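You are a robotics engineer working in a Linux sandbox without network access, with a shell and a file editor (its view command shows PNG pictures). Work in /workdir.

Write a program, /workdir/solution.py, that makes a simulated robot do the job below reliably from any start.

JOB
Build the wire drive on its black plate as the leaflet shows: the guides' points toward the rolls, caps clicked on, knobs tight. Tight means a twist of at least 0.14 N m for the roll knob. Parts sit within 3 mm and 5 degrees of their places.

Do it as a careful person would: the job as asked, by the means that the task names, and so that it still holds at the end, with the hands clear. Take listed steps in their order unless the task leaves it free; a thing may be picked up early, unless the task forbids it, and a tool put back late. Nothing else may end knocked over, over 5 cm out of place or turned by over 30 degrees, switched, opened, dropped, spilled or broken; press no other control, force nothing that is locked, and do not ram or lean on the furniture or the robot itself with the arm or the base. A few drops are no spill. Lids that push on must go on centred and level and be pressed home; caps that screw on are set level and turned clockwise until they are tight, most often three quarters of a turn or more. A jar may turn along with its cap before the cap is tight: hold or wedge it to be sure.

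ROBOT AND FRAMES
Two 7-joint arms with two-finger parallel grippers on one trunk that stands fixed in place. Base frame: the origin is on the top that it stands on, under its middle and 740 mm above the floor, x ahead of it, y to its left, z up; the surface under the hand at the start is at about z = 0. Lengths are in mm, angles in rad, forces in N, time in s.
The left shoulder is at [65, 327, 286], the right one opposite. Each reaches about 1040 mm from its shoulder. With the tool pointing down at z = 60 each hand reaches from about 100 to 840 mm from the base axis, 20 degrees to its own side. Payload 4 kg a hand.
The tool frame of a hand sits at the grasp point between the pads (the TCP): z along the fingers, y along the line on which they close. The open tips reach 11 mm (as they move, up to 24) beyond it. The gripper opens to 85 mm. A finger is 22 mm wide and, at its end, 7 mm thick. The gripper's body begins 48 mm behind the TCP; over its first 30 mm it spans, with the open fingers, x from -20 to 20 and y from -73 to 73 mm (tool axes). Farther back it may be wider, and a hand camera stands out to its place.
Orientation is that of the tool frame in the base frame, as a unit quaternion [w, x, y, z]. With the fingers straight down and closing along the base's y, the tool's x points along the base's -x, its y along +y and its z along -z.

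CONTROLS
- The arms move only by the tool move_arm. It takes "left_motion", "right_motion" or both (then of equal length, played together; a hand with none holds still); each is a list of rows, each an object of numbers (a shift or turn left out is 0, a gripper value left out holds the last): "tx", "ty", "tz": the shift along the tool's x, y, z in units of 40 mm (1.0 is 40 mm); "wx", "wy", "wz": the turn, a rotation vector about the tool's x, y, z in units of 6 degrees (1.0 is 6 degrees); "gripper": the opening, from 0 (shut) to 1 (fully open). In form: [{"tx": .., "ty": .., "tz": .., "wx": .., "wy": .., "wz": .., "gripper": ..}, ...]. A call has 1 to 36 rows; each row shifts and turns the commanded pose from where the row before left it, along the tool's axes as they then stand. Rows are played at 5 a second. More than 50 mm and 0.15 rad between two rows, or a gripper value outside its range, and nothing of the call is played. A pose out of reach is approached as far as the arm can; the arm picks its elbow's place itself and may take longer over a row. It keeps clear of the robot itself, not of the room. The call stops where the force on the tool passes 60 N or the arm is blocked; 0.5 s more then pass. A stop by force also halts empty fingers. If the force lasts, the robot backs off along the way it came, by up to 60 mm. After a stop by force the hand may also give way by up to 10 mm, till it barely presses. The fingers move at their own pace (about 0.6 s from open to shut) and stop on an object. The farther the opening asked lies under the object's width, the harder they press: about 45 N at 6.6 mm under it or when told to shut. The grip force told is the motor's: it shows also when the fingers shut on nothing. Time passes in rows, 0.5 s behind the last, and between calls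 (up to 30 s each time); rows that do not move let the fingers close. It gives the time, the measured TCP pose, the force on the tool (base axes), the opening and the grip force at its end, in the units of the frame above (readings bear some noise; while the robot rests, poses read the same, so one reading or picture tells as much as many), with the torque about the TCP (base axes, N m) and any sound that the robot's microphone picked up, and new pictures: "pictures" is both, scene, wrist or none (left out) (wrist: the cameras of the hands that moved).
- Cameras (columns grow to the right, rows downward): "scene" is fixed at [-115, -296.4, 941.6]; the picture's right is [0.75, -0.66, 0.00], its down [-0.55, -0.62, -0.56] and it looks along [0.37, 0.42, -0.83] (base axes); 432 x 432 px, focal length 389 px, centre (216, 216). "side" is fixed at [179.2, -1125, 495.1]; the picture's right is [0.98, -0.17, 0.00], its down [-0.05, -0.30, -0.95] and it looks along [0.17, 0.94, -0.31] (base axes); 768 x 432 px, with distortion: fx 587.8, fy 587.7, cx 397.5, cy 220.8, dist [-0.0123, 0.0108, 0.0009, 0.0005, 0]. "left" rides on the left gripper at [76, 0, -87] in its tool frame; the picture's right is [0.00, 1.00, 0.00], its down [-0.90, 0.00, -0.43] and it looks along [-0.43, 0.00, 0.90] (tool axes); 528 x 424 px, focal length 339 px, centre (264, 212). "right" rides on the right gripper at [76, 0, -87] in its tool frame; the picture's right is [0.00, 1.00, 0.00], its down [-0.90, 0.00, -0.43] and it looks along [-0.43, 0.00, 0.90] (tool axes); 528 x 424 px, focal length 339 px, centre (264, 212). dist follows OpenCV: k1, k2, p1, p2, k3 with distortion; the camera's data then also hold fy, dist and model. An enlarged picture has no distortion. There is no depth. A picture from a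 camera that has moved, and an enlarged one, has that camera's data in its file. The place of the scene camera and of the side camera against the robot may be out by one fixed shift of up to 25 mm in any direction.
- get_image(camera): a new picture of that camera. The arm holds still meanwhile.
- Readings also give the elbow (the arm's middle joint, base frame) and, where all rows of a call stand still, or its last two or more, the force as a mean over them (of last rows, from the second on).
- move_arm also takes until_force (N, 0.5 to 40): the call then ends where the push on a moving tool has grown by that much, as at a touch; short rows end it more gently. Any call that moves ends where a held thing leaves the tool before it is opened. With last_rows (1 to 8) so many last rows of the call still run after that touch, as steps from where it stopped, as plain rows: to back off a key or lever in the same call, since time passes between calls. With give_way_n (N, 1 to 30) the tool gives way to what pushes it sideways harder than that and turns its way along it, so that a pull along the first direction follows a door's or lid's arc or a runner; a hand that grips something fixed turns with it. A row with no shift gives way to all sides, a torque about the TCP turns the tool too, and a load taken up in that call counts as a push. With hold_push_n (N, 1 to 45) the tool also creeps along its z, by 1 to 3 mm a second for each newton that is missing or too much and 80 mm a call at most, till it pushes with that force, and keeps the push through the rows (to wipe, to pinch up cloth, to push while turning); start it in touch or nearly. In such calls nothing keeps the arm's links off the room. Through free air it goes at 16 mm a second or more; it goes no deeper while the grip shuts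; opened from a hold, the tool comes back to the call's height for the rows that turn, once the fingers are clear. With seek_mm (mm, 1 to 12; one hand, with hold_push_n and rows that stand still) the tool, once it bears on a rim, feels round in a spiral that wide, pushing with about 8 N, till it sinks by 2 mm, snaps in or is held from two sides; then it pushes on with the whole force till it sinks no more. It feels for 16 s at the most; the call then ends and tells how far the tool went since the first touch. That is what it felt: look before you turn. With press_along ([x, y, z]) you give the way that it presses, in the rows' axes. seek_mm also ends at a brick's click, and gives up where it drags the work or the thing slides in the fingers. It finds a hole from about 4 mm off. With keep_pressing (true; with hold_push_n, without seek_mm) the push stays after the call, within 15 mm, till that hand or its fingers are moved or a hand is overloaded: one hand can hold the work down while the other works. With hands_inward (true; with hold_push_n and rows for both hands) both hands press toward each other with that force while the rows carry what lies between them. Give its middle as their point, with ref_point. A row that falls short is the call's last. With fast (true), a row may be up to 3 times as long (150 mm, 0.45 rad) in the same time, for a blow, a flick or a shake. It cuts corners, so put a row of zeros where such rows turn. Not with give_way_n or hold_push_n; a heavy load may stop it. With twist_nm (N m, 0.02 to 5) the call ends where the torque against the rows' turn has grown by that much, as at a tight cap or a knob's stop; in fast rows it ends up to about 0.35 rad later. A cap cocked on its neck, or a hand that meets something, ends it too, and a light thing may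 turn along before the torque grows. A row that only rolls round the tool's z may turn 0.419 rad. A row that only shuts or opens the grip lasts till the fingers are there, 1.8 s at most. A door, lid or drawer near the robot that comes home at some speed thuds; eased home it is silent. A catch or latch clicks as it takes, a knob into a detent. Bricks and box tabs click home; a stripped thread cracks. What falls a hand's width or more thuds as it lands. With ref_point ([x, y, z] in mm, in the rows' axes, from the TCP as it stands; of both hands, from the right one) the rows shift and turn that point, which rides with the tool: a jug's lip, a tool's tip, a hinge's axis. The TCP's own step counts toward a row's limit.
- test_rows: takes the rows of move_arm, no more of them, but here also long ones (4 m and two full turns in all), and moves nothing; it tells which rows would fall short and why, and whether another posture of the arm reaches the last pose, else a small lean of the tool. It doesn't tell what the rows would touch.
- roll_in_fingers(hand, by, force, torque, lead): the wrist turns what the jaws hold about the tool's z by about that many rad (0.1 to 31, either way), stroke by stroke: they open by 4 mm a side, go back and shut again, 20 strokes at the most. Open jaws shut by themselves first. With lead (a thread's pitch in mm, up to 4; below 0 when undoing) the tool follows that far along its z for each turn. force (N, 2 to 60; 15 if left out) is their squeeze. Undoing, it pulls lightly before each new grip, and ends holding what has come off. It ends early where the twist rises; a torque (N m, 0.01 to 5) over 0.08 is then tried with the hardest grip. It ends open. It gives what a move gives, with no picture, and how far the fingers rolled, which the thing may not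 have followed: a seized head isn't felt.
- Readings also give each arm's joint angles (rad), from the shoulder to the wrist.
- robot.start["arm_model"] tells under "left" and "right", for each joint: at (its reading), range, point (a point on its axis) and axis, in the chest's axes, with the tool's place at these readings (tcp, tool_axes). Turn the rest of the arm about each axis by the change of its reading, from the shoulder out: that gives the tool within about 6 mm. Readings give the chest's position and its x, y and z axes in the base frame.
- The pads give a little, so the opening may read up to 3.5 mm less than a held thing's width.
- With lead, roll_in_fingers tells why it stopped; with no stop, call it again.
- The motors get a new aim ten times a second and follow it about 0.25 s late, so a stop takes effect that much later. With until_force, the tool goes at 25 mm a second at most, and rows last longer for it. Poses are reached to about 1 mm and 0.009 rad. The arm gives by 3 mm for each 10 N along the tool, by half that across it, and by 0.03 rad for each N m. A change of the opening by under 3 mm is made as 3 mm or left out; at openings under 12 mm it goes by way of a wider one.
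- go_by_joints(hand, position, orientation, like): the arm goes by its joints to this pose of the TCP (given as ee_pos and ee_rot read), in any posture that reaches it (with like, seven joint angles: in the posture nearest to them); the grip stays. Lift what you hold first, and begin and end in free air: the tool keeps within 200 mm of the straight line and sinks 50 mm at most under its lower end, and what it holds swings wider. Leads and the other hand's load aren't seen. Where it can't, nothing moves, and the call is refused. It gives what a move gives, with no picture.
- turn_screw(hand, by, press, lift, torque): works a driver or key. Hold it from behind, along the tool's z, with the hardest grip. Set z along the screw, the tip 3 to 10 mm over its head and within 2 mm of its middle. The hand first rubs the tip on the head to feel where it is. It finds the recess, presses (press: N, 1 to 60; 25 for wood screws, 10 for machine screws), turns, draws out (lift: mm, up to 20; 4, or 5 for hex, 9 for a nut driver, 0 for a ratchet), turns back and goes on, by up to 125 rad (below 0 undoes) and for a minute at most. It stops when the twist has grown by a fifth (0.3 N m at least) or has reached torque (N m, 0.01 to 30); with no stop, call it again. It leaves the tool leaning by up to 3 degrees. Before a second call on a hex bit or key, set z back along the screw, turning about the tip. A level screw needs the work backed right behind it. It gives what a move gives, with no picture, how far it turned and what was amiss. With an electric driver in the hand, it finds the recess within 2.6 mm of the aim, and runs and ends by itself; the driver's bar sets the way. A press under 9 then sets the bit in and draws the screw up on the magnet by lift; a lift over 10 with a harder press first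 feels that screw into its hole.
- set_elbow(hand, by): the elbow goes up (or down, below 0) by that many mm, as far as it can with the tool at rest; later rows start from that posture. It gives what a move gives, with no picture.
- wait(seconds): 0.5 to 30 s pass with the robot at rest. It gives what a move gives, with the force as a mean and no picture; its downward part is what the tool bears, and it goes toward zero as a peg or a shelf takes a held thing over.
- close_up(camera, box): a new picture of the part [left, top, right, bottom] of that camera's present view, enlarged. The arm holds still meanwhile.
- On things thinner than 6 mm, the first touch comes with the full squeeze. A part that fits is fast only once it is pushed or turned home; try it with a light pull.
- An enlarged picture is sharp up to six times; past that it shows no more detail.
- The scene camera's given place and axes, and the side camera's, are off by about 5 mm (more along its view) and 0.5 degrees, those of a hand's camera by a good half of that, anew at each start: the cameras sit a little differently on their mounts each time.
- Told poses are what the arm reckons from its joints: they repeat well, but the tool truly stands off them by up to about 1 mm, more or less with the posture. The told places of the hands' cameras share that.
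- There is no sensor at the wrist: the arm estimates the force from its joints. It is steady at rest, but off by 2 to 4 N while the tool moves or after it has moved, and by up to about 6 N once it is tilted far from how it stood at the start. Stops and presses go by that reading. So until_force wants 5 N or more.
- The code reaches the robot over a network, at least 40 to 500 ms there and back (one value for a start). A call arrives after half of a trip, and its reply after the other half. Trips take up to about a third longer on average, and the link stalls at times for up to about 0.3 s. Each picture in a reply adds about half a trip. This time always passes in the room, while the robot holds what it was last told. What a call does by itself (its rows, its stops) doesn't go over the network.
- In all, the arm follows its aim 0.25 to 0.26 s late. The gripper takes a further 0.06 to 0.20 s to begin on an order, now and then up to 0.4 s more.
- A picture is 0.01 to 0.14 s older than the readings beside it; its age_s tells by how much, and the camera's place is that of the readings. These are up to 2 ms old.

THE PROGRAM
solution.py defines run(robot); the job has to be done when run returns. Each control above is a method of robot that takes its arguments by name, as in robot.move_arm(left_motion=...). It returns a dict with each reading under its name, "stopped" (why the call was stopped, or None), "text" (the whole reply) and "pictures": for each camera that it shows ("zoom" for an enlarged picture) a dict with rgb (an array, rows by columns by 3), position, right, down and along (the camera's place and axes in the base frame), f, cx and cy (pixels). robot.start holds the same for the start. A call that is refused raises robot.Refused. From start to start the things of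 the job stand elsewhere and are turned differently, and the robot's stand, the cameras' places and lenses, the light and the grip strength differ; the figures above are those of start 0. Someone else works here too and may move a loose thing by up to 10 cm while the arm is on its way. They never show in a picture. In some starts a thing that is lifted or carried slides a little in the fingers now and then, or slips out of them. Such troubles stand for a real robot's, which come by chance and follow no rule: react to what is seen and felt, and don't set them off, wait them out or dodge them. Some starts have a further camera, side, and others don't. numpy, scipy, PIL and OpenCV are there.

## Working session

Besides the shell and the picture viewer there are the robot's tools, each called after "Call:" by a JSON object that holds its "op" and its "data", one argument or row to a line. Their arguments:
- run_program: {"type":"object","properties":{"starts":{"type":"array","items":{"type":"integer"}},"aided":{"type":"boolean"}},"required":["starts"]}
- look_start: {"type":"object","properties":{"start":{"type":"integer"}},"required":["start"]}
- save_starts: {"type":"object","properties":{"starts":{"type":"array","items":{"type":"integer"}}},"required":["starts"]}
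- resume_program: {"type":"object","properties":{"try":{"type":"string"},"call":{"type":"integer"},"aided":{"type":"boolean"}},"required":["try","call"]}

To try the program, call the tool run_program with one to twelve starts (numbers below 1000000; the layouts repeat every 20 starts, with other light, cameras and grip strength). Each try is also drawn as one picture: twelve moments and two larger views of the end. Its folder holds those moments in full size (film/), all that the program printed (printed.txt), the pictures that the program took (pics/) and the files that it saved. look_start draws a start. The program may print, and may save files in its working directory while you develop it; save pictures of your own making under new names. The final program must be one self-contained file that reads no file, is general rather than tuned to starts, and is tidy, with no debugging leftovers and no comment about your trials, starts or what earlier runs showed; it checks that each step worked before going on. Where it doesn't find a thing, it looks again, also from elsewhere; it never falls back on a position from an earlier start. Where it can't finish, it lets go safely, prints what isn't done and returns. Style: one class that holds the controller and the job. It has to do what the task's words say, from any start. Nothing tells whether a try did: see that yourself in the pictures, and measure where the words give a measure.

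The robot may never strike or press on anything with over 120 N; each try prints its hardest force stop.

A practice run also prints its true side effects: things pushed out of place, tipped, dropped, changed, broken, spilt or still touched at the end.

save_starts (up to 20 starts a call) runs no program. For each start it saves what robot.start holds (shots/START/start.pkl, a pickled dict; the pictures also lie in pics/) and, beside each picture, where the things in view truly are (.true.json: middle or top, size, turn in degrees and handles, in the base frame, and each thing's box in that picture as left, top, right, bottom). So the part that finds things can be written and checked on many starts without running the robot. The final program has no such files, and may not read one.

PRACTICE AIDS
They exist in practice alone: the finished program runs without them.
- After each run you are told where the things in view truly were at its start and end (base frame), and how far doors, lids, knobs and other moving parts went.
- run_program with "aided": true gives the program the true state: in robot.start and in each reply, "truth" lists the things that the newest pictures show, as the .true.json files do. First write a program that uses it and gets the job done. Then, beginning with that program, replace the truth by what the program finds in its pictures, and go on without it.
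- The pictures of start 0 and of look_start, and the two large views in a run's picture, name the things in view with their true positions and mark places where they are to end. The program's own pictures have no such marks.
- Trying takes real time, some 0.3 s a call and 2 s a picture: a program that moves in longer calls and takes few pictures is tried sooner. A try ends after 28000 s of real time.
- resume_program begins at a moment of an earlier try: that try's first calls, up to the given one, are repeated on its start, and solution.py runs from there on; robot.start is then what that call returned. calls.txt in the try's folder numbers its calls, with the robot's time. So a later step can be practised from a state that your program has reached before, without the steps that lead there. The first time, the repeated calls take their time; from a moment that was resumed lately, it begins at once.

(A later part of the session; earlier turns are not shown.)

Call:
{"op": "run_program", "data": {
  "starts": [84,85,86,87,88,89,90,91,92,93,94,95]
}}

```text
start 84: the program ran to its end; ended at 1205 s after 435 calls; force stops 0; side effects: none; picture: runs/033_start84/film.png
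truly, at the start (base frame, mm): drive gear middle [310.0, 277.0, 12.0], turned -169.0 degrees; roll gear middle [257.0, -164.0, 12.0], turned 165.0 degrees; grooved feed roll middle [207.0, -246.0, 7.0], turned -31.0 degrees; roll gear middle [266.0, 109.0, 12.0], turned -73.0 degrees; grooved feed roll middle [409.0, -163.0, 7.0], turned -16.0 degrees; roll gear middle [249.0, 42.0, 12.0], turned 160.0 degrees; plain feed roll middle [514.0, -339.0, 7.0], turned -150.0 degrees; roll gear middle [154.0, 302.0, 12.0], turned 78.0 degrees; plain feed roll middle [392.0, -308.0, 7.0], turned -176.0 degrees; inlet wire guide middle [327.0, 142.0, 21.0], turned 60.0 degrees; middle wire guide middle [392.0, 130.0, 21.0], turned 32.0 degrees; outlet wire guide middle [466.0, 33.0, 21.0], turned 96.0 degrees; roll knob middle [276.0, -241.0, 14.0], turned -45.0 degrees; roll knob middle [494.0, -66.0, 14.0], turned -138.0 degrees; axle cap middle [258.0, -344.0, 8.0], turned -97.0 degrees; axle cap middle [449.0, -249.0, 8.0], turned -158.0 degrees
truly, at the end (base frame, mm): drive gear middle [342.0, -10.0, 62.0], turned -180.0 degrees; roll gear middle [415.0, 25.0, 62.0], turned -165.0 degrees; grooved feed roll middle [374.0, -45.0, 67.0], turned 0.0 degrees; roll gear middle [374.0, -45.0, 62.0], turned -117.0 degrees; grooved feed roll middle [373.0, 26.0, 67.0], turned 44.0 degrees; plain feed roll middle [414.0, -46.0, 67.0], turned -148.0 degrees; roll gear middle [414.0, -45.0, 62.0], turned 94.0 degrees; plain feed roll middle [415.0, 25.0, 67.0], turned -176.0 degrees; inlet wire guide middle [394.0, 63.0, 71.0], turned -90.0 degrees; middle wire guide middle [394.0, -10.0, 71.0], turned -90.0 degrees; outlet wire guide middle [394.0, -83.0, 71.0], turned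 90.0 degrees; roll knob middle [374.0, -45.0, 88.0], turned -43.0 degrees; roll knob middle [373.0, 25.0, 88.0], turned -120.0 degrees; axle cap middle [342.0, -10.0, 82.0], turned -37.0 degrees; axle cap middle [414.0, 25.0, 82.0], turned -113.0 degrees; axle cap middle [415.0, -45.0, 82.0], turned -23.0 degrees
Starting over with the drive gear: the fingers missed the drive gear.
Starting over with the outlet guide: there is no room round the outlet guide.
calls 435 t 1205.1 cpu 74 troubles []

start 85: the program ran to its end; ended at 1221 s after 426 calls; force stops 0; side effects: none; picture: runs/033_start85/film.png
truly, at the start (base frame, mm): drive gear middle [110.0, 174.0, 12.0], turned -155.0 degrees; roll gear middle [357.0, 376.0, 12.0], turned 36.0 degrees; grooved feed roll middle [192.0, -128.0, 7.0], turned 19.0 degrees; roll gear middle [360.0, 293.0, 12.0], turned 94.0 degrees; grooved feed roll middle [455.0, -99.0, 7.0], turned -49.0 degrees; roll gear middle [123.0, -38.0, 12.0], turned -91.0 degrees; plain feed roll middle [186.0, 85.0, 7.0], turned -43.0 degrees; roll gear middle [227.0, 401.0, 12.0], turned -161.0 degrees; plain feed roll middle [460.0, -311.0, 7.0], turned 34.0 degrees; inlet wire guide middle [187.0, 18.0, 21.0], turned 167.0 degrees; middle wire guide middle [572.0, 350.0, 21.0], turned 132.0 degrees; outlet wire guide middle [428.0, 250.0, 21.0], turned 82.0 degrees; roll knob middle [254.0, -272.0, 14.0], turned 94.0 degrees; roll knob middle [432.0, 95.0, 14.0], turned -106.0 degrees; axle cap middle [290.0, -175.0, 8.0], turned -57.0 degrees; axle cap middle [434.0, -193.0, 8.0], turned 18.0 degrees
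truly, at the end (base frame, mm): drive gear middle [292.0, -10.0, 62.0], turned 177.0 degrees; roll gear middle [323.0, 25.0, 62.0], turned 85.0 degrees; grooved feed roll middle [323.0, -44.0, 67.0], turned 49.0 degrees; roll gear middle [323.0, -45.0, 62.0], turned 64.0 degrees; grooved feed roll middle [323.0, 25.0, 67.0], turned -16.0 degrees; roll gear middle [364.0, 25.0, 62.0], turned -92.0 degrees; plain feed roll middle [364.0, 25.0, 67.0], turned -58.0 degrees; roll gear middle [364.0, -45.0, 62.0], turned 145.0 degrees; plain feed roll middle [364.0, -44.0, 67.0], turned -42.0 degrees; inlet wire guide middle [344.0, 63.0, 71.0], turned -90.0 degrees; middle wire guide middle [344.0, -10.0, 71.0], turned 90.0 degrees; outlet wire guide middle [344.0, -83.0, 71.0], turned 90.0 degrees; roll knob middle [323.0, -45.0, 88.0], turned 125.0 degrees; roll knob middle [323.0, 25.0, 88.0], turned -103.0 degrees; axle cap middle [364.0, 25.0, 82.0], turned -57.0 degrees; axle cap middle [364.0, -45.0, 82.0], turned 17.0 degrees
Starting over with the back right gear: the roll gear slipped out of the fingers.
calls 426 t 1221.3 cpu 27 troubles []

start 86: the program ran to its end; ended at 1175 s after 439 calls; force stops 0; side effects: none; picture: runs/033_start86/film.png
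truly, at the start (base frame, mm): drive gear middle [287.0, 296.0, 12.0], turned 134.0 degrees; roll gear middle [142.0, 373.0, 12.0], turned 104.0 degrees; grooved feed roll middle [294.0, -361.0, 7.0], turned -108.0 degrees; roll gear middle [110.0, 58.0, 12.0], turned 19.0 degrees; grooved feed roll middle [182.0, -135.0, 7.0], turned -106.0 degrees; roll gear middle [259.0, 402.0, 12.0], turned 52.0 degrees; plain feed roll middle [136.0, -39.0, 7.0], turned 94.0 degrees; roll gear middle [410.0, 197.0, 12.0], turned -98.0 degrees; plain feed roll middle [223.0, 34.0, 7.0], turned 82.0 degrees; inlet wire guide middle [487.0, 337.0, 21.0], turned 79.0 degrees; middle wire guide middle [319.0, 187.0, 21.0], turned -52.0 degrees; outlet wire guide middle [516.0, 425.0, 21.0], turned -48.0 degrees; roll knob middle [436.0, 137.0, 14.0], turned 50.0 degrees; roll knob middle [363.0, -160.0, 14.0], turned 110.0 degrees; axle cap middle [224.0, -254.0, 8.0], turned -100.0 degrees; axle cap middle [374.0, -239.0, 8.0], turned -97.0 degrees
truly, at the end (base frame, mm): drive gear middle [292.0, 40.0, 62.0], turned 179.0 degrees; roll gear middle [365.0, 5.0, 62.0], turned 105.0 degrees; grooved feed roll middle [324.0, 5.0, 67.0], turned -34.0 degrees; roll gear middle [324.0, 75.0, 62.0], turned 18.0 degrees; grooved feed roll middle [324.0, 76.0, 67.0], turned -77.0 degrees; roll gear middle [364.0, 75.0, 62.0], turned 130.0 degrees; plain feed roll middle [365.0, 5.0, 67.0], turned 139.0 degrees; roll gear middle [324.0, 5.0, 62.0], turned -58.0 degrees; plain feed roll middle [364.0, 76.0, 67.0], turned 111.0 degrees; inlet wire guide middle [344.0, 113.0, 71.0], turned -89.0 degrees; middle wire guide middle [344.0, 40.0, 71.0], turned 90.0 degrees; outlet wire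 guide middle [344.0, -33.0, 71.0], turned 90.0 degrees; roll knob middle [323.0, 5.0, 88.0], turned 51.0 degrees; roll knob middle [323.0, 75.0, 88.0], turned 127.0 degrees; axle cap middle [364.0, 75.0, 82.0], turned -57.0 degrees; axle cap middle [364.0, 5.0, 82.0], turned -81.0 degrees
Starting over with the front right gear: the fingers missed the roll gear.
calls 439 t 1175.1 cpu 52 troubles []

start 87: the program ran to its end; ended at 1026 s after 496 calls; force stops 0; side effects: none; picture: runs/033_start87/film.png
truly, at the start (base frame, mm): drive gear middle [303.0, 230.0, 12.0], turned -67.0 degrees; roll gear middle [218.0, 206.0, 12.0], turned -78.0 degrees; grooved feed roll middle [373.0, -114.0, 7.0], turned 24.0 degrees; roll gear middle [424.0, 345.0, 12.0], turned 19.0 degrees; grooved feed roll middle [283.0, -93.0, 7.0], turned 156.0 degrees; roll gear middle [190.0, 422.0, 12.0], turned 141.0 degrees; plain feed roll middle [114.0, 38.0, 7.0], turned 1.0 degrees; roll gear middle [248.0, 333.0, 12.0], turned 133.0 degrees; plain feed roll middle [385.0, -283.0, 7.0], turned 98.0 degrees; inlet wire guide middle [141.0, 155.0, 21.0], turned -71.0 degrees; middle wire guide middle [183.0, 348.0, 21.0], turned -90.0 degrees; outlet wire guide middle [408.0, 72.0, 21.0], turned 74.0 degrees; roll knob middle [169.0, -135.0, 14.0], turned 49.0 degrees; roll knob middle [88.0, -57.0, 14.0], turned -128.0 degrees; axle cap middle [284.0, -158.0, 8.0], turned -168.0 degrees; axle cap middle [346.0, -402.0, 8.0], turned 55.0 degrees
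truly, at the end (base frame, mm): drive gear middle [242.0, 40.0, 62.0], turned 0.0 degrees; roll gear middle [274.0, 75.0, 62.0], turned -78.0 degrees; grooved feed roll middle [274.0, 75.0, 67.0], turned 39.0 degrees; roll gear middle [273.0, 5.0, 62.0], turned 61.0 degrees; grooved feed roll middle [273.0, 5.0, 67.0], turned -114.0 degrees; roll gear middle [315.0, 5.0, 62.0], turned -158.0 degrees; plain feed roll middle [315.0, 4.0, 67.0], turned -57.0 degrees; roll gear middle [315.0, 75.0, 62.0], turned 164.0 degrees; plain feed roll middle [315.0, 74.0, 67.0], turned -23.0 degrees; inlet wire guide middle [294.0, 113.0, 71.0], turned -90.0 degrees; middle wire guide middle [160.0, 246.0, 6.0], turned 180.0 degrees; outlet wire guide middle [408.0, 72.0, 21.0], turned 74.0 degrees; roll knob middle [169.0, -135.0, 14.0], turned 49.0 degrees; roll knob middle [88.0, -57.0, 14.0], turned -128.0 degrees; axle cap middle [284.0, -158.0, 8.0], turned -168.0 degrees; axle cap middle [346.0, -402.0, 8.0], turned 55.0 degrees
Starting over with the middle guide: the middle guide slipped out of the fingers.
Starting over with the middle guide: the fingers missed the middle guide.
Not fitted: middle guide, outlet guide, left cap, right cap, drive gear's cap, left knob, right knob
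calls 496 t 1025.6 cpu 116 troubles []

start 88: the program ran to its end; ended at 1164 s after 413 calls; force stops 0; side effects: none; picture: runs/033_start88/film.png
truly, at the start (base frame, mm): drive gear middle [552.0, 403.0, 12.0], turned 139.0 degrees; roll gear middle [450.0, 232.0, 12.0], turned -105.0 degrees; grooved feed roll middle [261.0, -25.0, 7.0], turned 98.0 degrees; roll gear middle [224.0, 128.0, 12.0], turned -45.0 degrees; grooved feed roll middle [473.0, -294.0, 7.0], turned -89.0 degrees; roll gear middle [322.0, 483.0, 12.0], turned 19.0 degrees; plain feed roll middle [481.0, -182.0, 7.0], turned 75.0 degrees; roll gear middle [624.0, 519.0, 12.0], turned 58.0 degrees; plain feed roll middle [185.0, -87.0, 7.0], turned 81.0 degrees; inlet wire guide middle [325.0, 311.0, 21.0], turned -22.0 degrees; middle wire guide middle [306.0, 252.0, 21.0], turned -100.0 degrees; outlet wire guide middle [160.0, 391.0, 21.0], turned -48.0 degrees; roll knob middle [485.0, 140.0, 14.0], turned -131.0 degrees; roll knob middle [426.0, -357.0, 14.0], turned 151.0 degrees; axle cap middle [346.0, -348.0, 8.0], turned -8.0 degrees; axle cap middle [513.0, 41.0, 8.0], turned 34.0 degrees
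truly, at the end (base frame, mm): drive gear middle [342.0, 90.0, 62.0], turned -176.0 degrees; roll gear middle [373.0, 55.0, 62.0], turned -75.0 degrees; grooved feed roll middle [373.0, 125.0, 67.0], turned 99.0 degrees; roll gear middle [415.0, 125.0, 62.0], turned -29.0 degrees; grooved feed roll middle [373.0, 56.0, 67.0], turned -89.0 degrees; roll gear middle [373.0, 125.0, 62.0], turned -9.0 degrees; plain feed roll middle [415.0, 54.0, 67.0], turned -179.0 degrees; roll gear middle [415.0, 55.0, 62.0], turned 13.0 degrees; plain feed roll middle [415.0, 125.0, 67.0], turned 85.0 degrees; inlet wire guide middle [394.0, 163.0, 71.0], turned -90.0 degrees; middle wire guide middle [394.0, 90.0, 71.0], turned -90.0 degrees; outlet wire guide middle [394.0, 17.0, 71.0], turned 90.0 degrees; roll knob middle [373.0, 55.0, 88.0], turned -129.0 degrees; roll knob middle [373.0, 125.0, 88.0], turned 156.0 degrees; axle cap middle [342.0, 90.0, 82.0], turned -9.0 degrees; axle cap middle [414.0, 55.0, 82.0], turned 34.0 degrees
calls 413 t 1163.4 cpu 22 troubles []

start 89: the program ran to its end; ended at 1185 s after 426 calls; force stops 0; side effects: none; picture: runs/033_start89/film.png
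truly, at the start (base frame, mm): drive gear middle [298.0, 284.0, 12.0], turned 66.0 degrees; roll gear middle [266.0, -218.0, 12.0], turned 151.0 degrees; grooved feed roll middle [292.0, -300.0, 7.0], turned -98.0 degrees; roll gear middle [227.0, 255.0, 12.0], turned 4.0 degrees; grooved feed roll middle [516.0, -34.0, 7.0], turned 113.0 degrees; roll gear middle [622.0, 301.0, 12.0], turned -140.0 degrees; plain feed roll middle [232.0, -47.0, 7.0], turned -147.0 degrees; roll gear middle [275.0, 75.0, 12.0], turned 38.0 degrees; plain feed roll middle [513.0, -384.0, 7.0], turned -77.0 degrees; inlet wire guide middle [211.0, 110.0, 21.0], turned 122.0 degrees; middle wire guide middle [466.0, 342.0, 21.0], turned -174.0 degrees; outlet wire guide middle [148.0, 345.0, 21.0], turned -90.0 degrees; roll knob middle [379.0, -223.0, 14.0], turned -165.0 degrees; roll knob middle [312.0, -137.0, 14.0], turned 55.0 degrees; axle cap middle [205.0, -386.0, 8.0], turned 129.0 degrees; axle cap middle [455.0, -245.0, 8.0], turned -106.0 degrees
truly, at the end (base frame, mm): drive gear middle [342.0, -10.0, 62.0], turned 90.0 degrees; roll gear middle [415.0, -45.0, 62.0], turned 152.0 degrees; grooved feed roll middle [373.0, -44.0, 67.0], turned -67.0 degrees; roll gear middle [373.0, 25.0, 62.0], turned 34.0 degrees; grooved feed roll middle [373.0, 24.0, 67.0], turned 144.0 degrees; roll gear middle [414.0, 25.0, 62.0], turned -168.0 degrees; plain feed roll middle [414.0, 25.0, 67.0], turned -148.0 degrees; roll gear middle [373.0, -45.0, 62.0], turned 23.0 degrees; plain feed roll middle [415.0, -45.0, 67.0], turned 13.0 degrees; inlet wire guide middle [394.0, 63.0, 71.0], turned -90.0 degrees; middle wire guide middle [394.0, -10.0, 71.0], turned -89.0 degrees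; outlet wire guide middle [394.0, -83.0, 71.0], turned 90.0 degrees; roll knob middle [373.0, 25.0, 88.0], turned -161.0 degrees; roll knob middle [373.0, -45.0, 88.0], turned 58.0 degrees; axle cap middle [342.0, -10.0, 82.0], turned 144.0 degrees; axle cap middle [414.0, 25.0, 82.0], turned -120.0 degrees
calls 426 t 1184.5 cpu 24 troubles []

start 90: the program ran to its end; ended at 1161 s after 409 calls; force stops 0; side effects: none; picture: runs/033_start90/film.png
truly, at the start (base frame, mm): drive gear middle [343.0, 213.0, 12.0], turned -113.0 degrees; roll gear middle [171.0, 84.0, 12.0], turned -29.0 degrees; grooved feed roll middle [145.0, 7.0, 7.0], turned -77.0 degrees; roll gear middle [421.0, 283.0, 12.0], turned 176.0 degrees; grooved feed roll middle [233.0, -432.0, 7.0], turned 98.0 degrees; roll gear middle [422.0, 82.0, 12.0], turned -84.0 degrees; plain feed roll middle [153.0, -117.0, 7.0], turned -102.0 degrees; roll gear middle [265.0, 149.0, 12.0], turned -48.0 degrees; plain feed roll middle [52.0, -110.0, 7.0], turned -159.0 degrees; inlet wire guide middle [288.0, 285.0, 21.0], turned 141.0 degrees; middle wire guide middle [233.0, 367.0, 21.0], turned -31.0 degrees; outlet wire guide middle [161.0, 170.0, 21.0], turned -172.0 degrees; roll knob middle [408.0, -459.0, 14.0], turned 65.0 degrees; roll knob middle [204.0, 8.0, 14.0], turned 87.0 degrees; axle cap middle [251.0, -178.0, 8.0], turned 68.0 degrees; axle cap middle [164.0, -189.0, 8.0], turned -5.0 degrees
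truly, at the end (base frame, mm): drive gear middle [292.0, -10.0, 62.0], turned -90.0 degrees; roll gear middle [324.0, -45.0, 62.0], turned -61.0 degrees; grooved feed roll middle [324.0, 25.0, 67.0], turned -50.0 degrees; roll gear middle [365.0, 25.0, 62.0], turned 146.0 degrees; grooved feed roll middle [324.0, -45.0, 67.0], turned 169.0 degrees; roll gear middle [364.0, -44.0, 62.0], turned -83.0 degrees; plain feed roll middle [365.0, 25.0, 67.0], turned -102.0 degrees; roll gear middle [324.0, 25.0, 62.0], turned -18.0 degrees; plain feed roll middle [365.0, -44.0, 67.0], turned -159.0 degrees; inlet wire guide middle [344.0, 68.0, 71.0], turned 90.0 degrees; middle wire guide middle [344.0, -10.0, 71.0], turned -90.0 degrees; outlet wire guide middle [344.0, -83.0, 71.0], turned 90.0 degrees; roll knob middle [324.0, -45.0, 88.0], turned 142.0 degrees; roll knob middle [323.0, 25.0, 88.0], turned 87.0 degrees; axle cap middle [292.0, -10.0, 82.0], turned 70.0 degrees; axle cap middle [365.0, -45.0, 82.0], turned 70.0 degrees
calls 409 t 1160.7 cpu 32 troubles []

start 91: the program ran to its end; ended at 1054 s after 421 calls; force stops 0; side effects: none; picture: runs/033_start91/film.png
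truly, at the start (base frame, mm): drive gear middle [459.0, 328.0, 12.0], turned -76.0 degrees; roll gear middle [490.0, 34.0, 12.0], turned 16.0 degrees; grooved feed roll middle [306.0, -175.0, 7.0], turned 8.0 degrees; roll gear middle [475.0, 436.0, 12.0], turned -79.0 degrees; grooved feed roll middle [515.0, -242.0, 7.0], turned 21.0 degrees; roll gear middle [361.0, 377.0, 12.0], turned 72.0 degrees; plain feed roll middle [386.0, -219.0, 7.0], turned 81.0 degrees; roll gear middle [362.0, 158.0, 12.0], turned 43.0 degrees; plain feed roll middle [283.0, -368.0, 7.0], turned 134.0 degrees; inlet wire guide middle [207.0, 242.0, 21.0], turned 136.0 degrees; middle wire guide middle [223.0, 83.0, 21.0], turned -139.0 degrees; outlet wire guide middle [91.0, 198.0, 21.0], turned -28.0 degrees; roll knob middle [506.0, -331.0, 14.0], turned -46.0 degrees; roll knob middle [442.0, -223.0, 14.0], turned 3.0 degrees; axle cap middle [382.0, -420.0, 8.0], turned 170.0 degrees; axle cap middle [451.0, -381.0, 8.0], turned -36.0 degrees
truly, at the end (base frame, mm): drive gear middle [342.0, -10.0, 62.0], turned -179.0 degrees; roll gear middle [414.0, -45.0, 62.0], turned 2.0 degrees; grooved feed roll middle [373.0, 25.0, 67.0], turned 36.0 degrees; roll gear middle [415.0, 25.0, 62.0], turned -79.0 degrees; grooved feed roll middle [373.0, -45.0, 67.0], turned 125.0 degrees; roll gear middle [373.0, -45.0, 62.0], turned 42.0 degrees; plain feed roll middle [415.0, 24.0, 67.0], turned 52.0 degrees; roll gear middle [373.0, 25.0, 62.0], turned 73.0 degrees; plain feed roll middle [414.0, -44.0, 67.0], turned -178.0 degrees; inlet wire guide middle [394.0, 63.0, 71.0], turned -90.0 degrees; middle wire guide middle [394.0, -10.0, 71.0], turned 90.0 degrees; outlet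 wire guide middle [394.0, -83.0, 71.0], turned 90.0 degrees; roll knob middle [374.0, -45.0, 88.0], turned -56.0 degrees; roll knob middle [373.0, 25.0, 88.0], turned 4.0 degrees; axle cap middle [414.0, 25.0, 82.0], turned 170.0 degrees; axle cap middle [415.0, -45.0, 82.0], turned -40.0 degrees
Starting over with the drive gear: the drive gear slipped out of the fingers.
Starting over with the drive gear: the drive gear sits askew in the fingers.
calls 421 t 1053.9 cpu 22 troubles []

start 92: the program ran to its end; ended at 1050 s after 397 calls; force stops 0; side effects: none; picture: runs/033_start92/film.png
truly, at the start (base frame, mm): drive gear middle [243.0, 56.0, 12.0], turned -127.0 degrees; roll gear middle [500.0, 318.0, 12.0], turned -88.0 degrees; grooved feed roll middle [261.0, -144.0, 7.0], turned -135.0 degrees; roll gear middle [274.0, 171.0, 12.0], turned -15.0 degrees; grooved feed roll middle [436.0, -289.0, 7.0], turned 114.0 degrees; roll gear middle [485.0, 82.0, 12.0], turned 65.0 degrees; plain feed roll middle [132.0, -237.0, 7.0], turned 87.0 degrees; roll gear middle [417.0, 174.0, 12.0], turned -123.0 degrees; plain feed roll middle [186.0, -392.0, 7.0], turned -126.0 degrees; inlet wire guide middle [533.0, 381.0, 21.0], turned -127.0 degrees; middle wire guide middle [433.0, 255.0, 21.0], turned 93.0 degrees; outlet wire guide middle [409.0, 324.0, 21.0], turned 136.0 degrees; roll knob middle [308.0, -295.0, 14.0], turned -62.0 degrees; roll knob middle [342.0, -469.0, 14.0], turned -139.0 degrees; axle cap middle [587.0, -356.0, 8.0], turned 79.0 degrees; axle cap middle [374.0, -168.0, 8.0], turned 180.0 degrees
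truly, at the end (base frame, mm): drive gear middle [342.0, -10.0, 62.0], turned -89.0 degrees; roll gear middle [414.0, -45.0, 62.0], turned -112.0 degrees; grooved feed roll middle [373.0, 25.0, 67.0], turned -123.0 degrees; roll gear middle [373.0, 25.0, 62.0], turned -1.0 degrees; grooved feed roll middle [374.0, -45.0, 67.0], turned -141.0 degrees; roll gear middle [414.0, 25.0, 62.0], turned 63.0 degrees; plain feed roll middle [415.0, 26.0, 67.0], turned 81.0 degrees; roll gear middle [374.0, -45.0, 62.0], turned -153.0 degrees; plain feed roll middle [415.0, -45.0, 67.0], turned -64.0 degrees; inlet wire guide middle [394.0, 63.0, 71.0], turned -90.0 degrees; middle wire guide middle [394.0, -10.0, 71.0], turned 90.0 degrees; outlet wire guide middle [394.0, -83.0, 71.0], turned 90.0 degrees; roll knob middle [373.0, -45.0, 88.0], turned -62.0 degrees; roll knob middle [373.0, 25.0, 88.0], turned -136.0 degrees; axle cap middle [342.0, -10.0, 82.0], turned 137.0 degrees; axle cap middle [414.0, -45.0, 82.0], turned 179.0 degrees
calls 397 t 1050.3 cpu 22 troubles []

start 93: the program ran to its end; ended at 1066 s after 401 calls; force stops 0; side effects: none; picture: runs/033_start93/film.png
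truly, at the start (base frame, mm): drive gear middle [330.0, 349.0, 12.0], turned 87.0 degrees; roll gear middle [313.0, 501.0, 12.0], turned -98.0 degrees; grooved feed roll middle [280.0, -139.0, 7.0], turned -130.0 degrees; roll gear middle [547.0, 271.0, 12.0], turned 147.0 degrees; grooved feed roll middle [349.0, -143.0, 7.0], turned -87.0 degrees; roll gear middle [251.0, 26.0, 12.0], turned -62.0 degrees; plain feed roll middle [166.0, -252.0, 7.0], turned -149.0 degrees; roll gear middle [156.0, 92.0, 12.0], turned 146.0 degrees; plain feed roll middle [389.0, -245.0, 7.0], turned -119.0 degrees; inlet wire guide middle [458.0, 242.0, 21.0], turned -5.0 degrees; middle wire guide middle [401.0, 482.0, 21.0], turned -69.0 degrees; outlet wire guide middle [272.0, 232.0, 21.0], turned 123.0 degrees; roll knob middle [450.0, -57.0, 14.0], turned 92.0 degrees; roll knob middle [487.0, -206.0, 14.0], turned -71.0 degrees; axle cap middle [127.0, -74.0, 8.0], turned -70.0 degrees; axle cap middle [254.0, -39.0, 8.0], turned 78.0 degrees
truly, at the end (base frame, mm): drive gear middle [342.0, 90.0, 62.0], turned 90.0 degrees; roll gear middle [373.0, 55.0, 62.0], turned -127.0 degrees; grooved feed roll middle [373.0, 126.0, 67.0], turned -100.0 degrees; roll gear middle [414.0, 125.0, 62.0], turned 148.0 degrees; grooved feed roll middle [373.0, 56.0, 67.0], turned -87.0 degrees; roll gear middle [373.0, 125.0, 62.0], turned -17.0 degrees; plain feed roll middle [414.0, 55.0, 67.0], turned -156.0 degrees; roll gear middle [414.0, 55.0, 62.0], turned 163.0 degrees; plain feed roll middle [414.0, 126.0, 67.0], turned -85.0 degrees; inlet wire guide middle [394.0, 163.0, 71.0], turned -90.0 degrees; middle wire guide middle [394.0, 90.0, 71.0], turned -90.0 degrees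; outlet wire guide middle [394.0, 17.0, 71.0], turned 89.0 degrees; roll knob middle [373.0, 125.0, 88.0], turned 95.0 degrees; roll knob middle [373.0, 55.0, 88.0], turned -25.0 degrees; axle cap middle [414.0, 55.0, 82.0], turned -24.0 degrees; axle cap middle [414.0, 125.0, 82.0], turned 107.0 degrees
calls 401 t 1066.1 cpu 20 troubles []

start 94: the program ran to its end; ended at 1122 s after 460 calls; force stops 0; side effects: none; picture: runs/033_start94/film.png
truly, at the start (base frame, mm): drive gear middle [342.0, 186.0, 12.0], turned 32.0 degrees; roll gear middle [242.0, 59.0, 12.0], turned -133.0 degrees; grooved feed roll middle [116.0, -230.0, 7.0], turned 51.0 degrees; roll gear middle [107.0, 7.0, 12.0], turned 72.0 degrees; grooved feed roll middle [147.0, -146.0, 7.0], turned 112.0 degrees; roll gear middle [206.0, 245.0, 12.0], turned 98.0 degrees; plain feed roll middle [355.0, -400.0, 7.0], turned 62.0 degrees; roll gear middle [338.0, 94.0, 12.0], turned 164.0 degrees; plain feed roll middle [283.0, -370.0, 7.0], turned 151.0 degrees; inlet wire guide middle [374.0, 324.0, 21.0], turned 131.0 degrees; middle wire guide middle [27.0, 106.0, 21.0], turned -33.0 degrees; outlet wire guide middle [255.0, 160.0, 21.0], turned 84.0 degrees; roll knob middle [252.0, -254.0, 14.0], turned -129.0 degrees; roll knob middle [183.0, -236.0, 14.0], turned 28.0 degrees; axle cap middle [469.0, -401.0, 8.0], turned 134.0 degrees; axle cap middle [302.0, -254.0, 8.0], turned -179.0 degrees
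truly, at the end (base frame, mm): drive gear middle [242.0, -110.0, 62.0], turned 0.0 degrees; roll gear middle [273.0, -145.0, 62.0], turned -163.0 degrees; grooved feed roll middle [273.0, -144.0, 67.0], turned 29.0 degrees; roll gear middle [315.0, -145.0, 62.0], turned 75.0 degrees; grooved feed roll middle [274.0, -74.0, 67.0], turned 112.0 degrees; roll gear middle [314.0, -75.0, 62.0], turned 95.0 degrees; plain feed roll middle [314.0, -74.0, 67.0], turned 89.0 degrees; roll gear middle [274.0, -74.0, 62.0], turned -121.0 degrees; plain feed roll middle [314.0, -145.0, 67.0], turned -129.0 degrees; inlet wire guide middle [294.0, -37.0, 71.0], turned -90.0 degrees; middle wire guide middle [294.0, -109.0, 71.0], turned -90.0 degrees; outlet wire guide middle [294.0, -183.0, 71.0], turned 90.0 degrees; roll knob middle [274.0, -75.0, 88.0], turned -128.0 degrees; roll knob middle [274.0, -145.0, 88.0], turned 28.0 degrees; axle cap middle [315.0, -145.0, 82.0], turned 134.0 degrees; axle cap middle [242.0, -110.0, 82.0], turned -179.0 degrees
Starting over with the right grooved roll: the grooved roll slipped out of the fingers.
Starting over with the middle guide: the middle guide slipped out of the fingers.
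Starting over with the middle guide: the middle guide slipped out of the fingers.
calls 460 t 1121.6 cpu 26 troubles []

start 95: the program ran to its end; ended at 1225 s after 418 calls; force stops 0; side effects: none; picture: runs/033_start95/film.png
truly, at the start (base frame, mm): drive gear middle [558.0, 266.0, 12.0], turned 29.0 degrees; roll gear middle [251.0, 97.0, 12.0], turned -49.0 degrees; grooved feed roll middle [261.0, -215.0, 7.0], turned -36.0 degrees; roll gear middle [437.0, 423.0, 12.0], turned -89.0 degrees; grooved feed roll middle [189.0, -299.0, 7.0], turned -97.0 degrees; roll gear middle [220.0, 427.0, 12.0], turned 53.0 degrees; plain feed roll middle [187.0, -61.0, 7.0], turned -17.0 degrees; roll gear middle [232.0, 16.0, 12.0], turned 163.0 degrees; plain feed roll middle [377.0, -213.0, 7.0], turned -40.0 degrees; inlet wire guide middle [381.0, 172.0, 21.0], turned 58.0 degrees; middle wire guide middle [307.0, 160.0, 21.0], turned 114.0 degrees; outlet wire guide middle [337.0, 239.0, 21.0], turned 161.0 degrees; roll knob middle [197.0, -196.0, 14.0], turned -162.0 degrees; roll knob middle [482.0, -265.0, 14.0], turned -98.0 degrees; axle cap middle [213.0, -425.0, 8.0], turned -34.0 degrees; axle cap middle [352.0, -355.0, 8.0], turned -37.0 degrees
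truly, at the end (base frame, mm): drive gear middle [342.0, -10.0, 62.0], turned 0.0 degrees; roll gear middle [374.0, -45.0, 62.0], turned 29.0 degrees; grooved feed roll middle [373.0, 26.0, 67.0], turned 146.0 degrees; roll gear middle [415.0, 25.0, 62.0], turned -45.0 degrees; grooved feed roll middle [374.0, -45.0, 66.0], turned -67.0 degrees; roll gear middle [414.0, -45.0, 62.0], turned 16.0 degrees; plain feed roll middle [414.0, -46.0, 67.0], turned -49.0 degrees; roll gear middle [373.0, 25.0, 62.0], turned 163.0 degrees; plain feed roll middle [415.0, 25.0, 67.0], turned -42.0 degrees; inlet wire guide middle [394.0, 63.0, 71.0], turned -90.0 degrees; middle wire guide middle [394.0, -10.0, 71.0], turned -90.0 degrees; outlet wire guide middle [394.0, -83.0, 71.0], turned 90.0 degrees; roll knob middle [373.0, 25.0, 88.0], turned -163.0 degrees; roll knob middle [374.0, -45.0, 88.0], turned -53.0 degrees; axle cap middle [342.0, -10.0, 82.0], turned -46.0 degrees; axle cap middle [415.0, -45.0, 82.0], turned -38.0 degrees
calls 418 t 1224.8 cpu 23 troubles []
```

```bash
cd /workdir; sed -n '/INSTALL inlet/,/INSTALL middle/p' runs/033_start90/log.txt | grep -v '> \|TRAVEL' | cut -c1-150; echo; sed -n '/INSTALL outlet/,/RECOVER/p' runs/033_start84/log.txt | grep -v '> \|TRAVEL' | cut -c1-150; echo;  sed -n '/INSTALL middle/,$p' runs/033_start87/log.txt | grep  'INSPECT\|= \[[TF]\|!!\|= H\|PUT_D' | uniq -f2| cut -c1-110 | head -40
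```

```text
 239  462.1 INSTALL inlet guide
 239  462.1   PICK inlet guide G(26.3,<inlet guide [279.8 289.8]>,right,P(279.8,289.8,50.9,y-240.0,l0.0),16,26)
 243  483.9     INSPECT <inlet guide [279.8 289.8]>
 245  483.9       fit_edges inlet guide [287.26 283.33  -0.04 124.02   0.     0.  ] d [ 0.27 -0.46 -0.04 -1.98  0.    0.  ] share 0.58
 245  483.9       fit_edges inlet guide [287.5  283.01  -0.06 303.53   0.     0.  ] d [ 0.24 -0.32 -0.02 -0.49  0.    0.  ] share 0.64
 245  483.9       fit_edges inlet guide [276.33 299.45   0.01 322.71   0.     0.  ] d [ 0.27  0.33  0.01 -1.29  0.    0.  ] share 0.59
 245  483.9       fit_edges inlet guide [291.36 302.92  -0.01 232.48   0.     0.  ] d [ 0.37  0.07 -0.01 -1.52  0.    0.  ] share 0.55
 245  483.9       fit_edges inlet guide [294.04 278.76   0.01 134.13   0.     0.  ] d [0.25 0.18 0.01 2.13 0.   0.  ] share 0.59
 245  483.9       fit_edges inlet guide [279.3  295.49   0.02 136.22   0.     0.  ] d [ 0.44  0.1   0.02 -1.78  0.    0.  ] share 0.37
 245  483.9       fit_edges inlet guide [293.85 284.26  -0.02 318.02   0.     0.  ] d [ 0.05  0.07 -0.02  0.02  0.    0.  ] share 0.56
 245  483.9       fit_edges inlet guide [291.75 279.06  -0.02 306.73   0.     0.  ] d [-0.18 -0.46 -0.02  0.73  0.    0.  ] share 0.53
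 245  483.9       fit_edges inlet guide [280.37 293.77   0.04 316.05   0.     0.  ] d [ 0.58  0.25  0.04 -1.95  0.    0.  ] share 0.57
 245  483.9       fit_edges inlet guide [293.56 284.69   0.03 137.92   0.     0.  ] d [-0.23  0.51  0.03 -0.08  0.    0.  ] share 0.62
 245  483.9       = [True <inlet guide [287.3 283.3]>]
 245  483.9     GRASP G(28.1,<inlet guide [287.3 283.3]>,right,P(287.3,283.3,50.9,y-236.0,l0.0),16,26)
 249  499.4       = H(inlet guide,[ 0.36 -0.   51.  ],l0.0,t540.0,w16.0)
 249  499.4     = H(inlet guide,[ 0.36 -0.   51.  ],l0.0,t540.0,w16.0)
 249  499.4   FIT inlet guide
 249  499.4     LINE_UP inlet guide
 251  501.9       MEASURE_HOLD view
 252  501.9         fit_edges inlet guide [  0.02   0.15 -51.   540.     0.    -0.03] d [0.37 0.15 0.   0.   0.   0.02] share 0.70
 252  501.9         fit_edges inlet guide [ -0.35   0.75 -61.32 540.     0.    -0.09] d [ 0.    0.15  0.18  0.    0.   -0.05] share 0.69
 252  501.9         fit_edges inlet guide [  2.36   0.73 -51.03 540.     0.    -1.96] d [-0.16  0.13 -0.07  0.    0.    1.08] share 0.59
 252  501.9         = H(inlet guide,[-0.02  0.15 51.  ],l0.0,t540.0,w16.0)
 252  501.9       LOCATE_PLATE view
 252  501.9         fit_edges plate [325.73  -9.58  50.   -90.01   0.     0.  ] d [-0.38  0.15  0.    0.03] share 1.00
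 252  501.9         = [-0.38  0.15  0.    0.03]
 252  501.9       = P(343.9,65.3,101.0,y-270.0,l0.0)
 252  501.9     PUSH_HOME P(343.9,65.3,101.0,y-270.0,l0.0) inlet guide
 256  513.4       = True
 258  516.5     CONFIRM inlet guide
 260  516.5       fit_edges inlet guide [344.18  65.9   50.18 -90.15   0.     0.  ] d [ 0.03  0.14  0.18 -0.11  0.    0.  ] share 0.95
 260  516.5       = True
 260  516.5 INSTALL middle guide

 295  577.2 INSTALL outlet guide
 295  577.2   PICK outlet guide G(17.8,<outlet guide [495.2  21.9]>,left,P(495.2,21.9,50.9,y105.0,l0.0),16,26)
 297  582.3     INSPECT <outlet guide [495.2  21.9]>
 299  582.3       fit_edges outlet guide [488.2   19.25  -0.    25.99   0.     0.  ] d [ 0.18  0.38 -0.    1.99  0.    0.  ] share 0.57
 299  582.3       fit_edges outlet guide [488.39  18.98  -0.02 205.91   0.     0.  ] d [ 0.18 -0.27 -0.01 -0.08  0.    0.  ] share 0.48
 299  582.3       fit_edges outlet guide [482.98  18.1    0.03 187.51   0.     0.  ] d [-0.11 -0.04  0.03  1.51  0.    0.  ] share 0.51
 299  582.3       fit_edges outlet guide [482.1    9.    -0.01 269.49   0.     0.  ] d [-0.05  0.2  -0.01 -0.51  0.    0.  ] share 0.62
 299  582.3       fit_edges outlet guide [486.23   8.47   0.01 269.09   0.     0.  ] d [ 0.34  0.61  0.01 -0.91  0.    0.  ] share 0.69
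 299  582.3       fit_edges outlet guide [484.24  12.54  -0.03  90.54   0.     0.  ] d [ 0.22  0.01 -0.03  0.54  0.    0.  ] share 0.65
 299  582.3       fit_edges outlet guide [484.87  14.59  -0.01 282.91   0.     0.  ] d [-0.08  0.19 -0.01  0.91  0.    0.  ] share 0.63
 299  582.3       fit_edges outlet guide [486.02   7.87  -0.01 101.94   0.     0.  ] d [ 0.13  0.01 -0.01 -0.06  0.    0.  ] share 0.67
 299  582.3       fit_edges outlet guide [481.06  28.73   0.03 215.52   0.     0.  ] d [-0.16  0.33  0.03 -0.48  0.    0.  ] share 0.58
 299  582.3       fit_edges outlet guide [487.15  13.82  -0.03  89.08   0.     0.  ] d [ 0.33 -0.58 -0.03 -0.92  0.    0.  ] share 0.61
 299  582.3       = [True <outlet guide [486.2   8.5] T45/0>]
 299  582.3     !! there is no room round the outlet guide
 299  582.3   RECOVER outlet guide

 269  527.5     INSPECT <middle guide [182.6 348.8]>
 271  527.5       = [True <middle guide [182.9 348. ]>]
 275  537.1       = H(middle guide,[ 9.64  0.   51.32],l-11.9,t270.0,w14.1)
 275  537.1     = H(middle guide,[ 9.64  0.   51.32],l-11.9,t270.0,w14.1)
 275  537.1   PUT_DOWN
 278  538.9       = H(middle guide,[ 9.95 -0.18 51.29],l-12.0,t270.0,w14.1)
 284  548.3     INSPECT <middle guide [180. 240.]>
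 286  548.3       = [True <middle guide [179.7 239.9]>]
 291  557.6       !! the middle guide slipped out of the fingers
 291  557.6     !! the middle guide slipped out of the fingers
 295  564.5     INSPECT <middle guide [145.2 266.7]>
 297  564.5       = [True <middle guide [147.1 266.3] T90/90>]
 301  582.6       = H(middle guide,[-31.24   0.     3.86],l127.8,t270.0,w14.1)
 301  582.6     = H(middle guide,[-31.24   0.     3.86],l127.8,t270.0,w14.1)
 301  582.6   PUT_DOWN
 305  591.1       = H(middle guide,[-31.24   0.     3.86],l127.8,t270.0,w14.1)
 313  607.9     INSPECT <middle guide [160. 240.]>
 315  607.9       = [True <middle guide [160.6 241.9] T90/90>]
 319  625.2       = H(middle guide,[-35.24   0.    14.23],l102.1,t270.0,w14.1)
 319  625.2     = H(middle guide,[-35.24   0.    14.23],l102.1,t270.0,w14.1)
 319  625.2   PUT_DOWN
 323  630.4       = H(middle guide,[-35.52   0.37  14.23],l102.1,t270.0,w14.1)
 330  645.0     INSPECT <middle guide [160. 240.]>
 332  645.0       = [True <middle guide [159.9 251.4] T90/90>]
 336  662.4       = H(middle guide,[-34.56   0.     9.85],l111.8,t270.0,w14.1)
 336  662.4     = H(middle guide,[-34.56   0.     9.85],l111.8,t270.0,w14.1)
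 336  662.4   PUT_DOWN
 340  667.5       = H(middle guide,[-34.59   0.11   9.84],l111.9,t270.0,w14.1)
 347  682.0     INSPECT <middle guide [160. 240.]>
 349  682.0       = [True <middle guide [160.3 237.9] T90/90>]
 353  699.7       = H(middle guide,[-35.33   0.    14.47],l102.2,t270.0,w14.1)
 353  699.7     = H(middle guide,[-35.33   0.    14.47],l102.2,t270.0,w14.1)
 353  699.7   PUT_DOWN
 357  704.8       = H(middle guide,[-34.46   0.14  15.64],l99.7,t270.0,w14.1)
 364  719.7     INSPECT <middle guide [160. 240.]>
 366  719.7       = [True <middle guide [160.2 248.3] T90/90>]
 371  738.1       !! the fingers missed the middle guide
 371  738.1     !! the fingers missed the middle guide
 377  747.4     INSPECT <middle guide [178.4 295.4]>
 379  747.4       = [True <middle guide [178.4 295.8] T90/270>]
```

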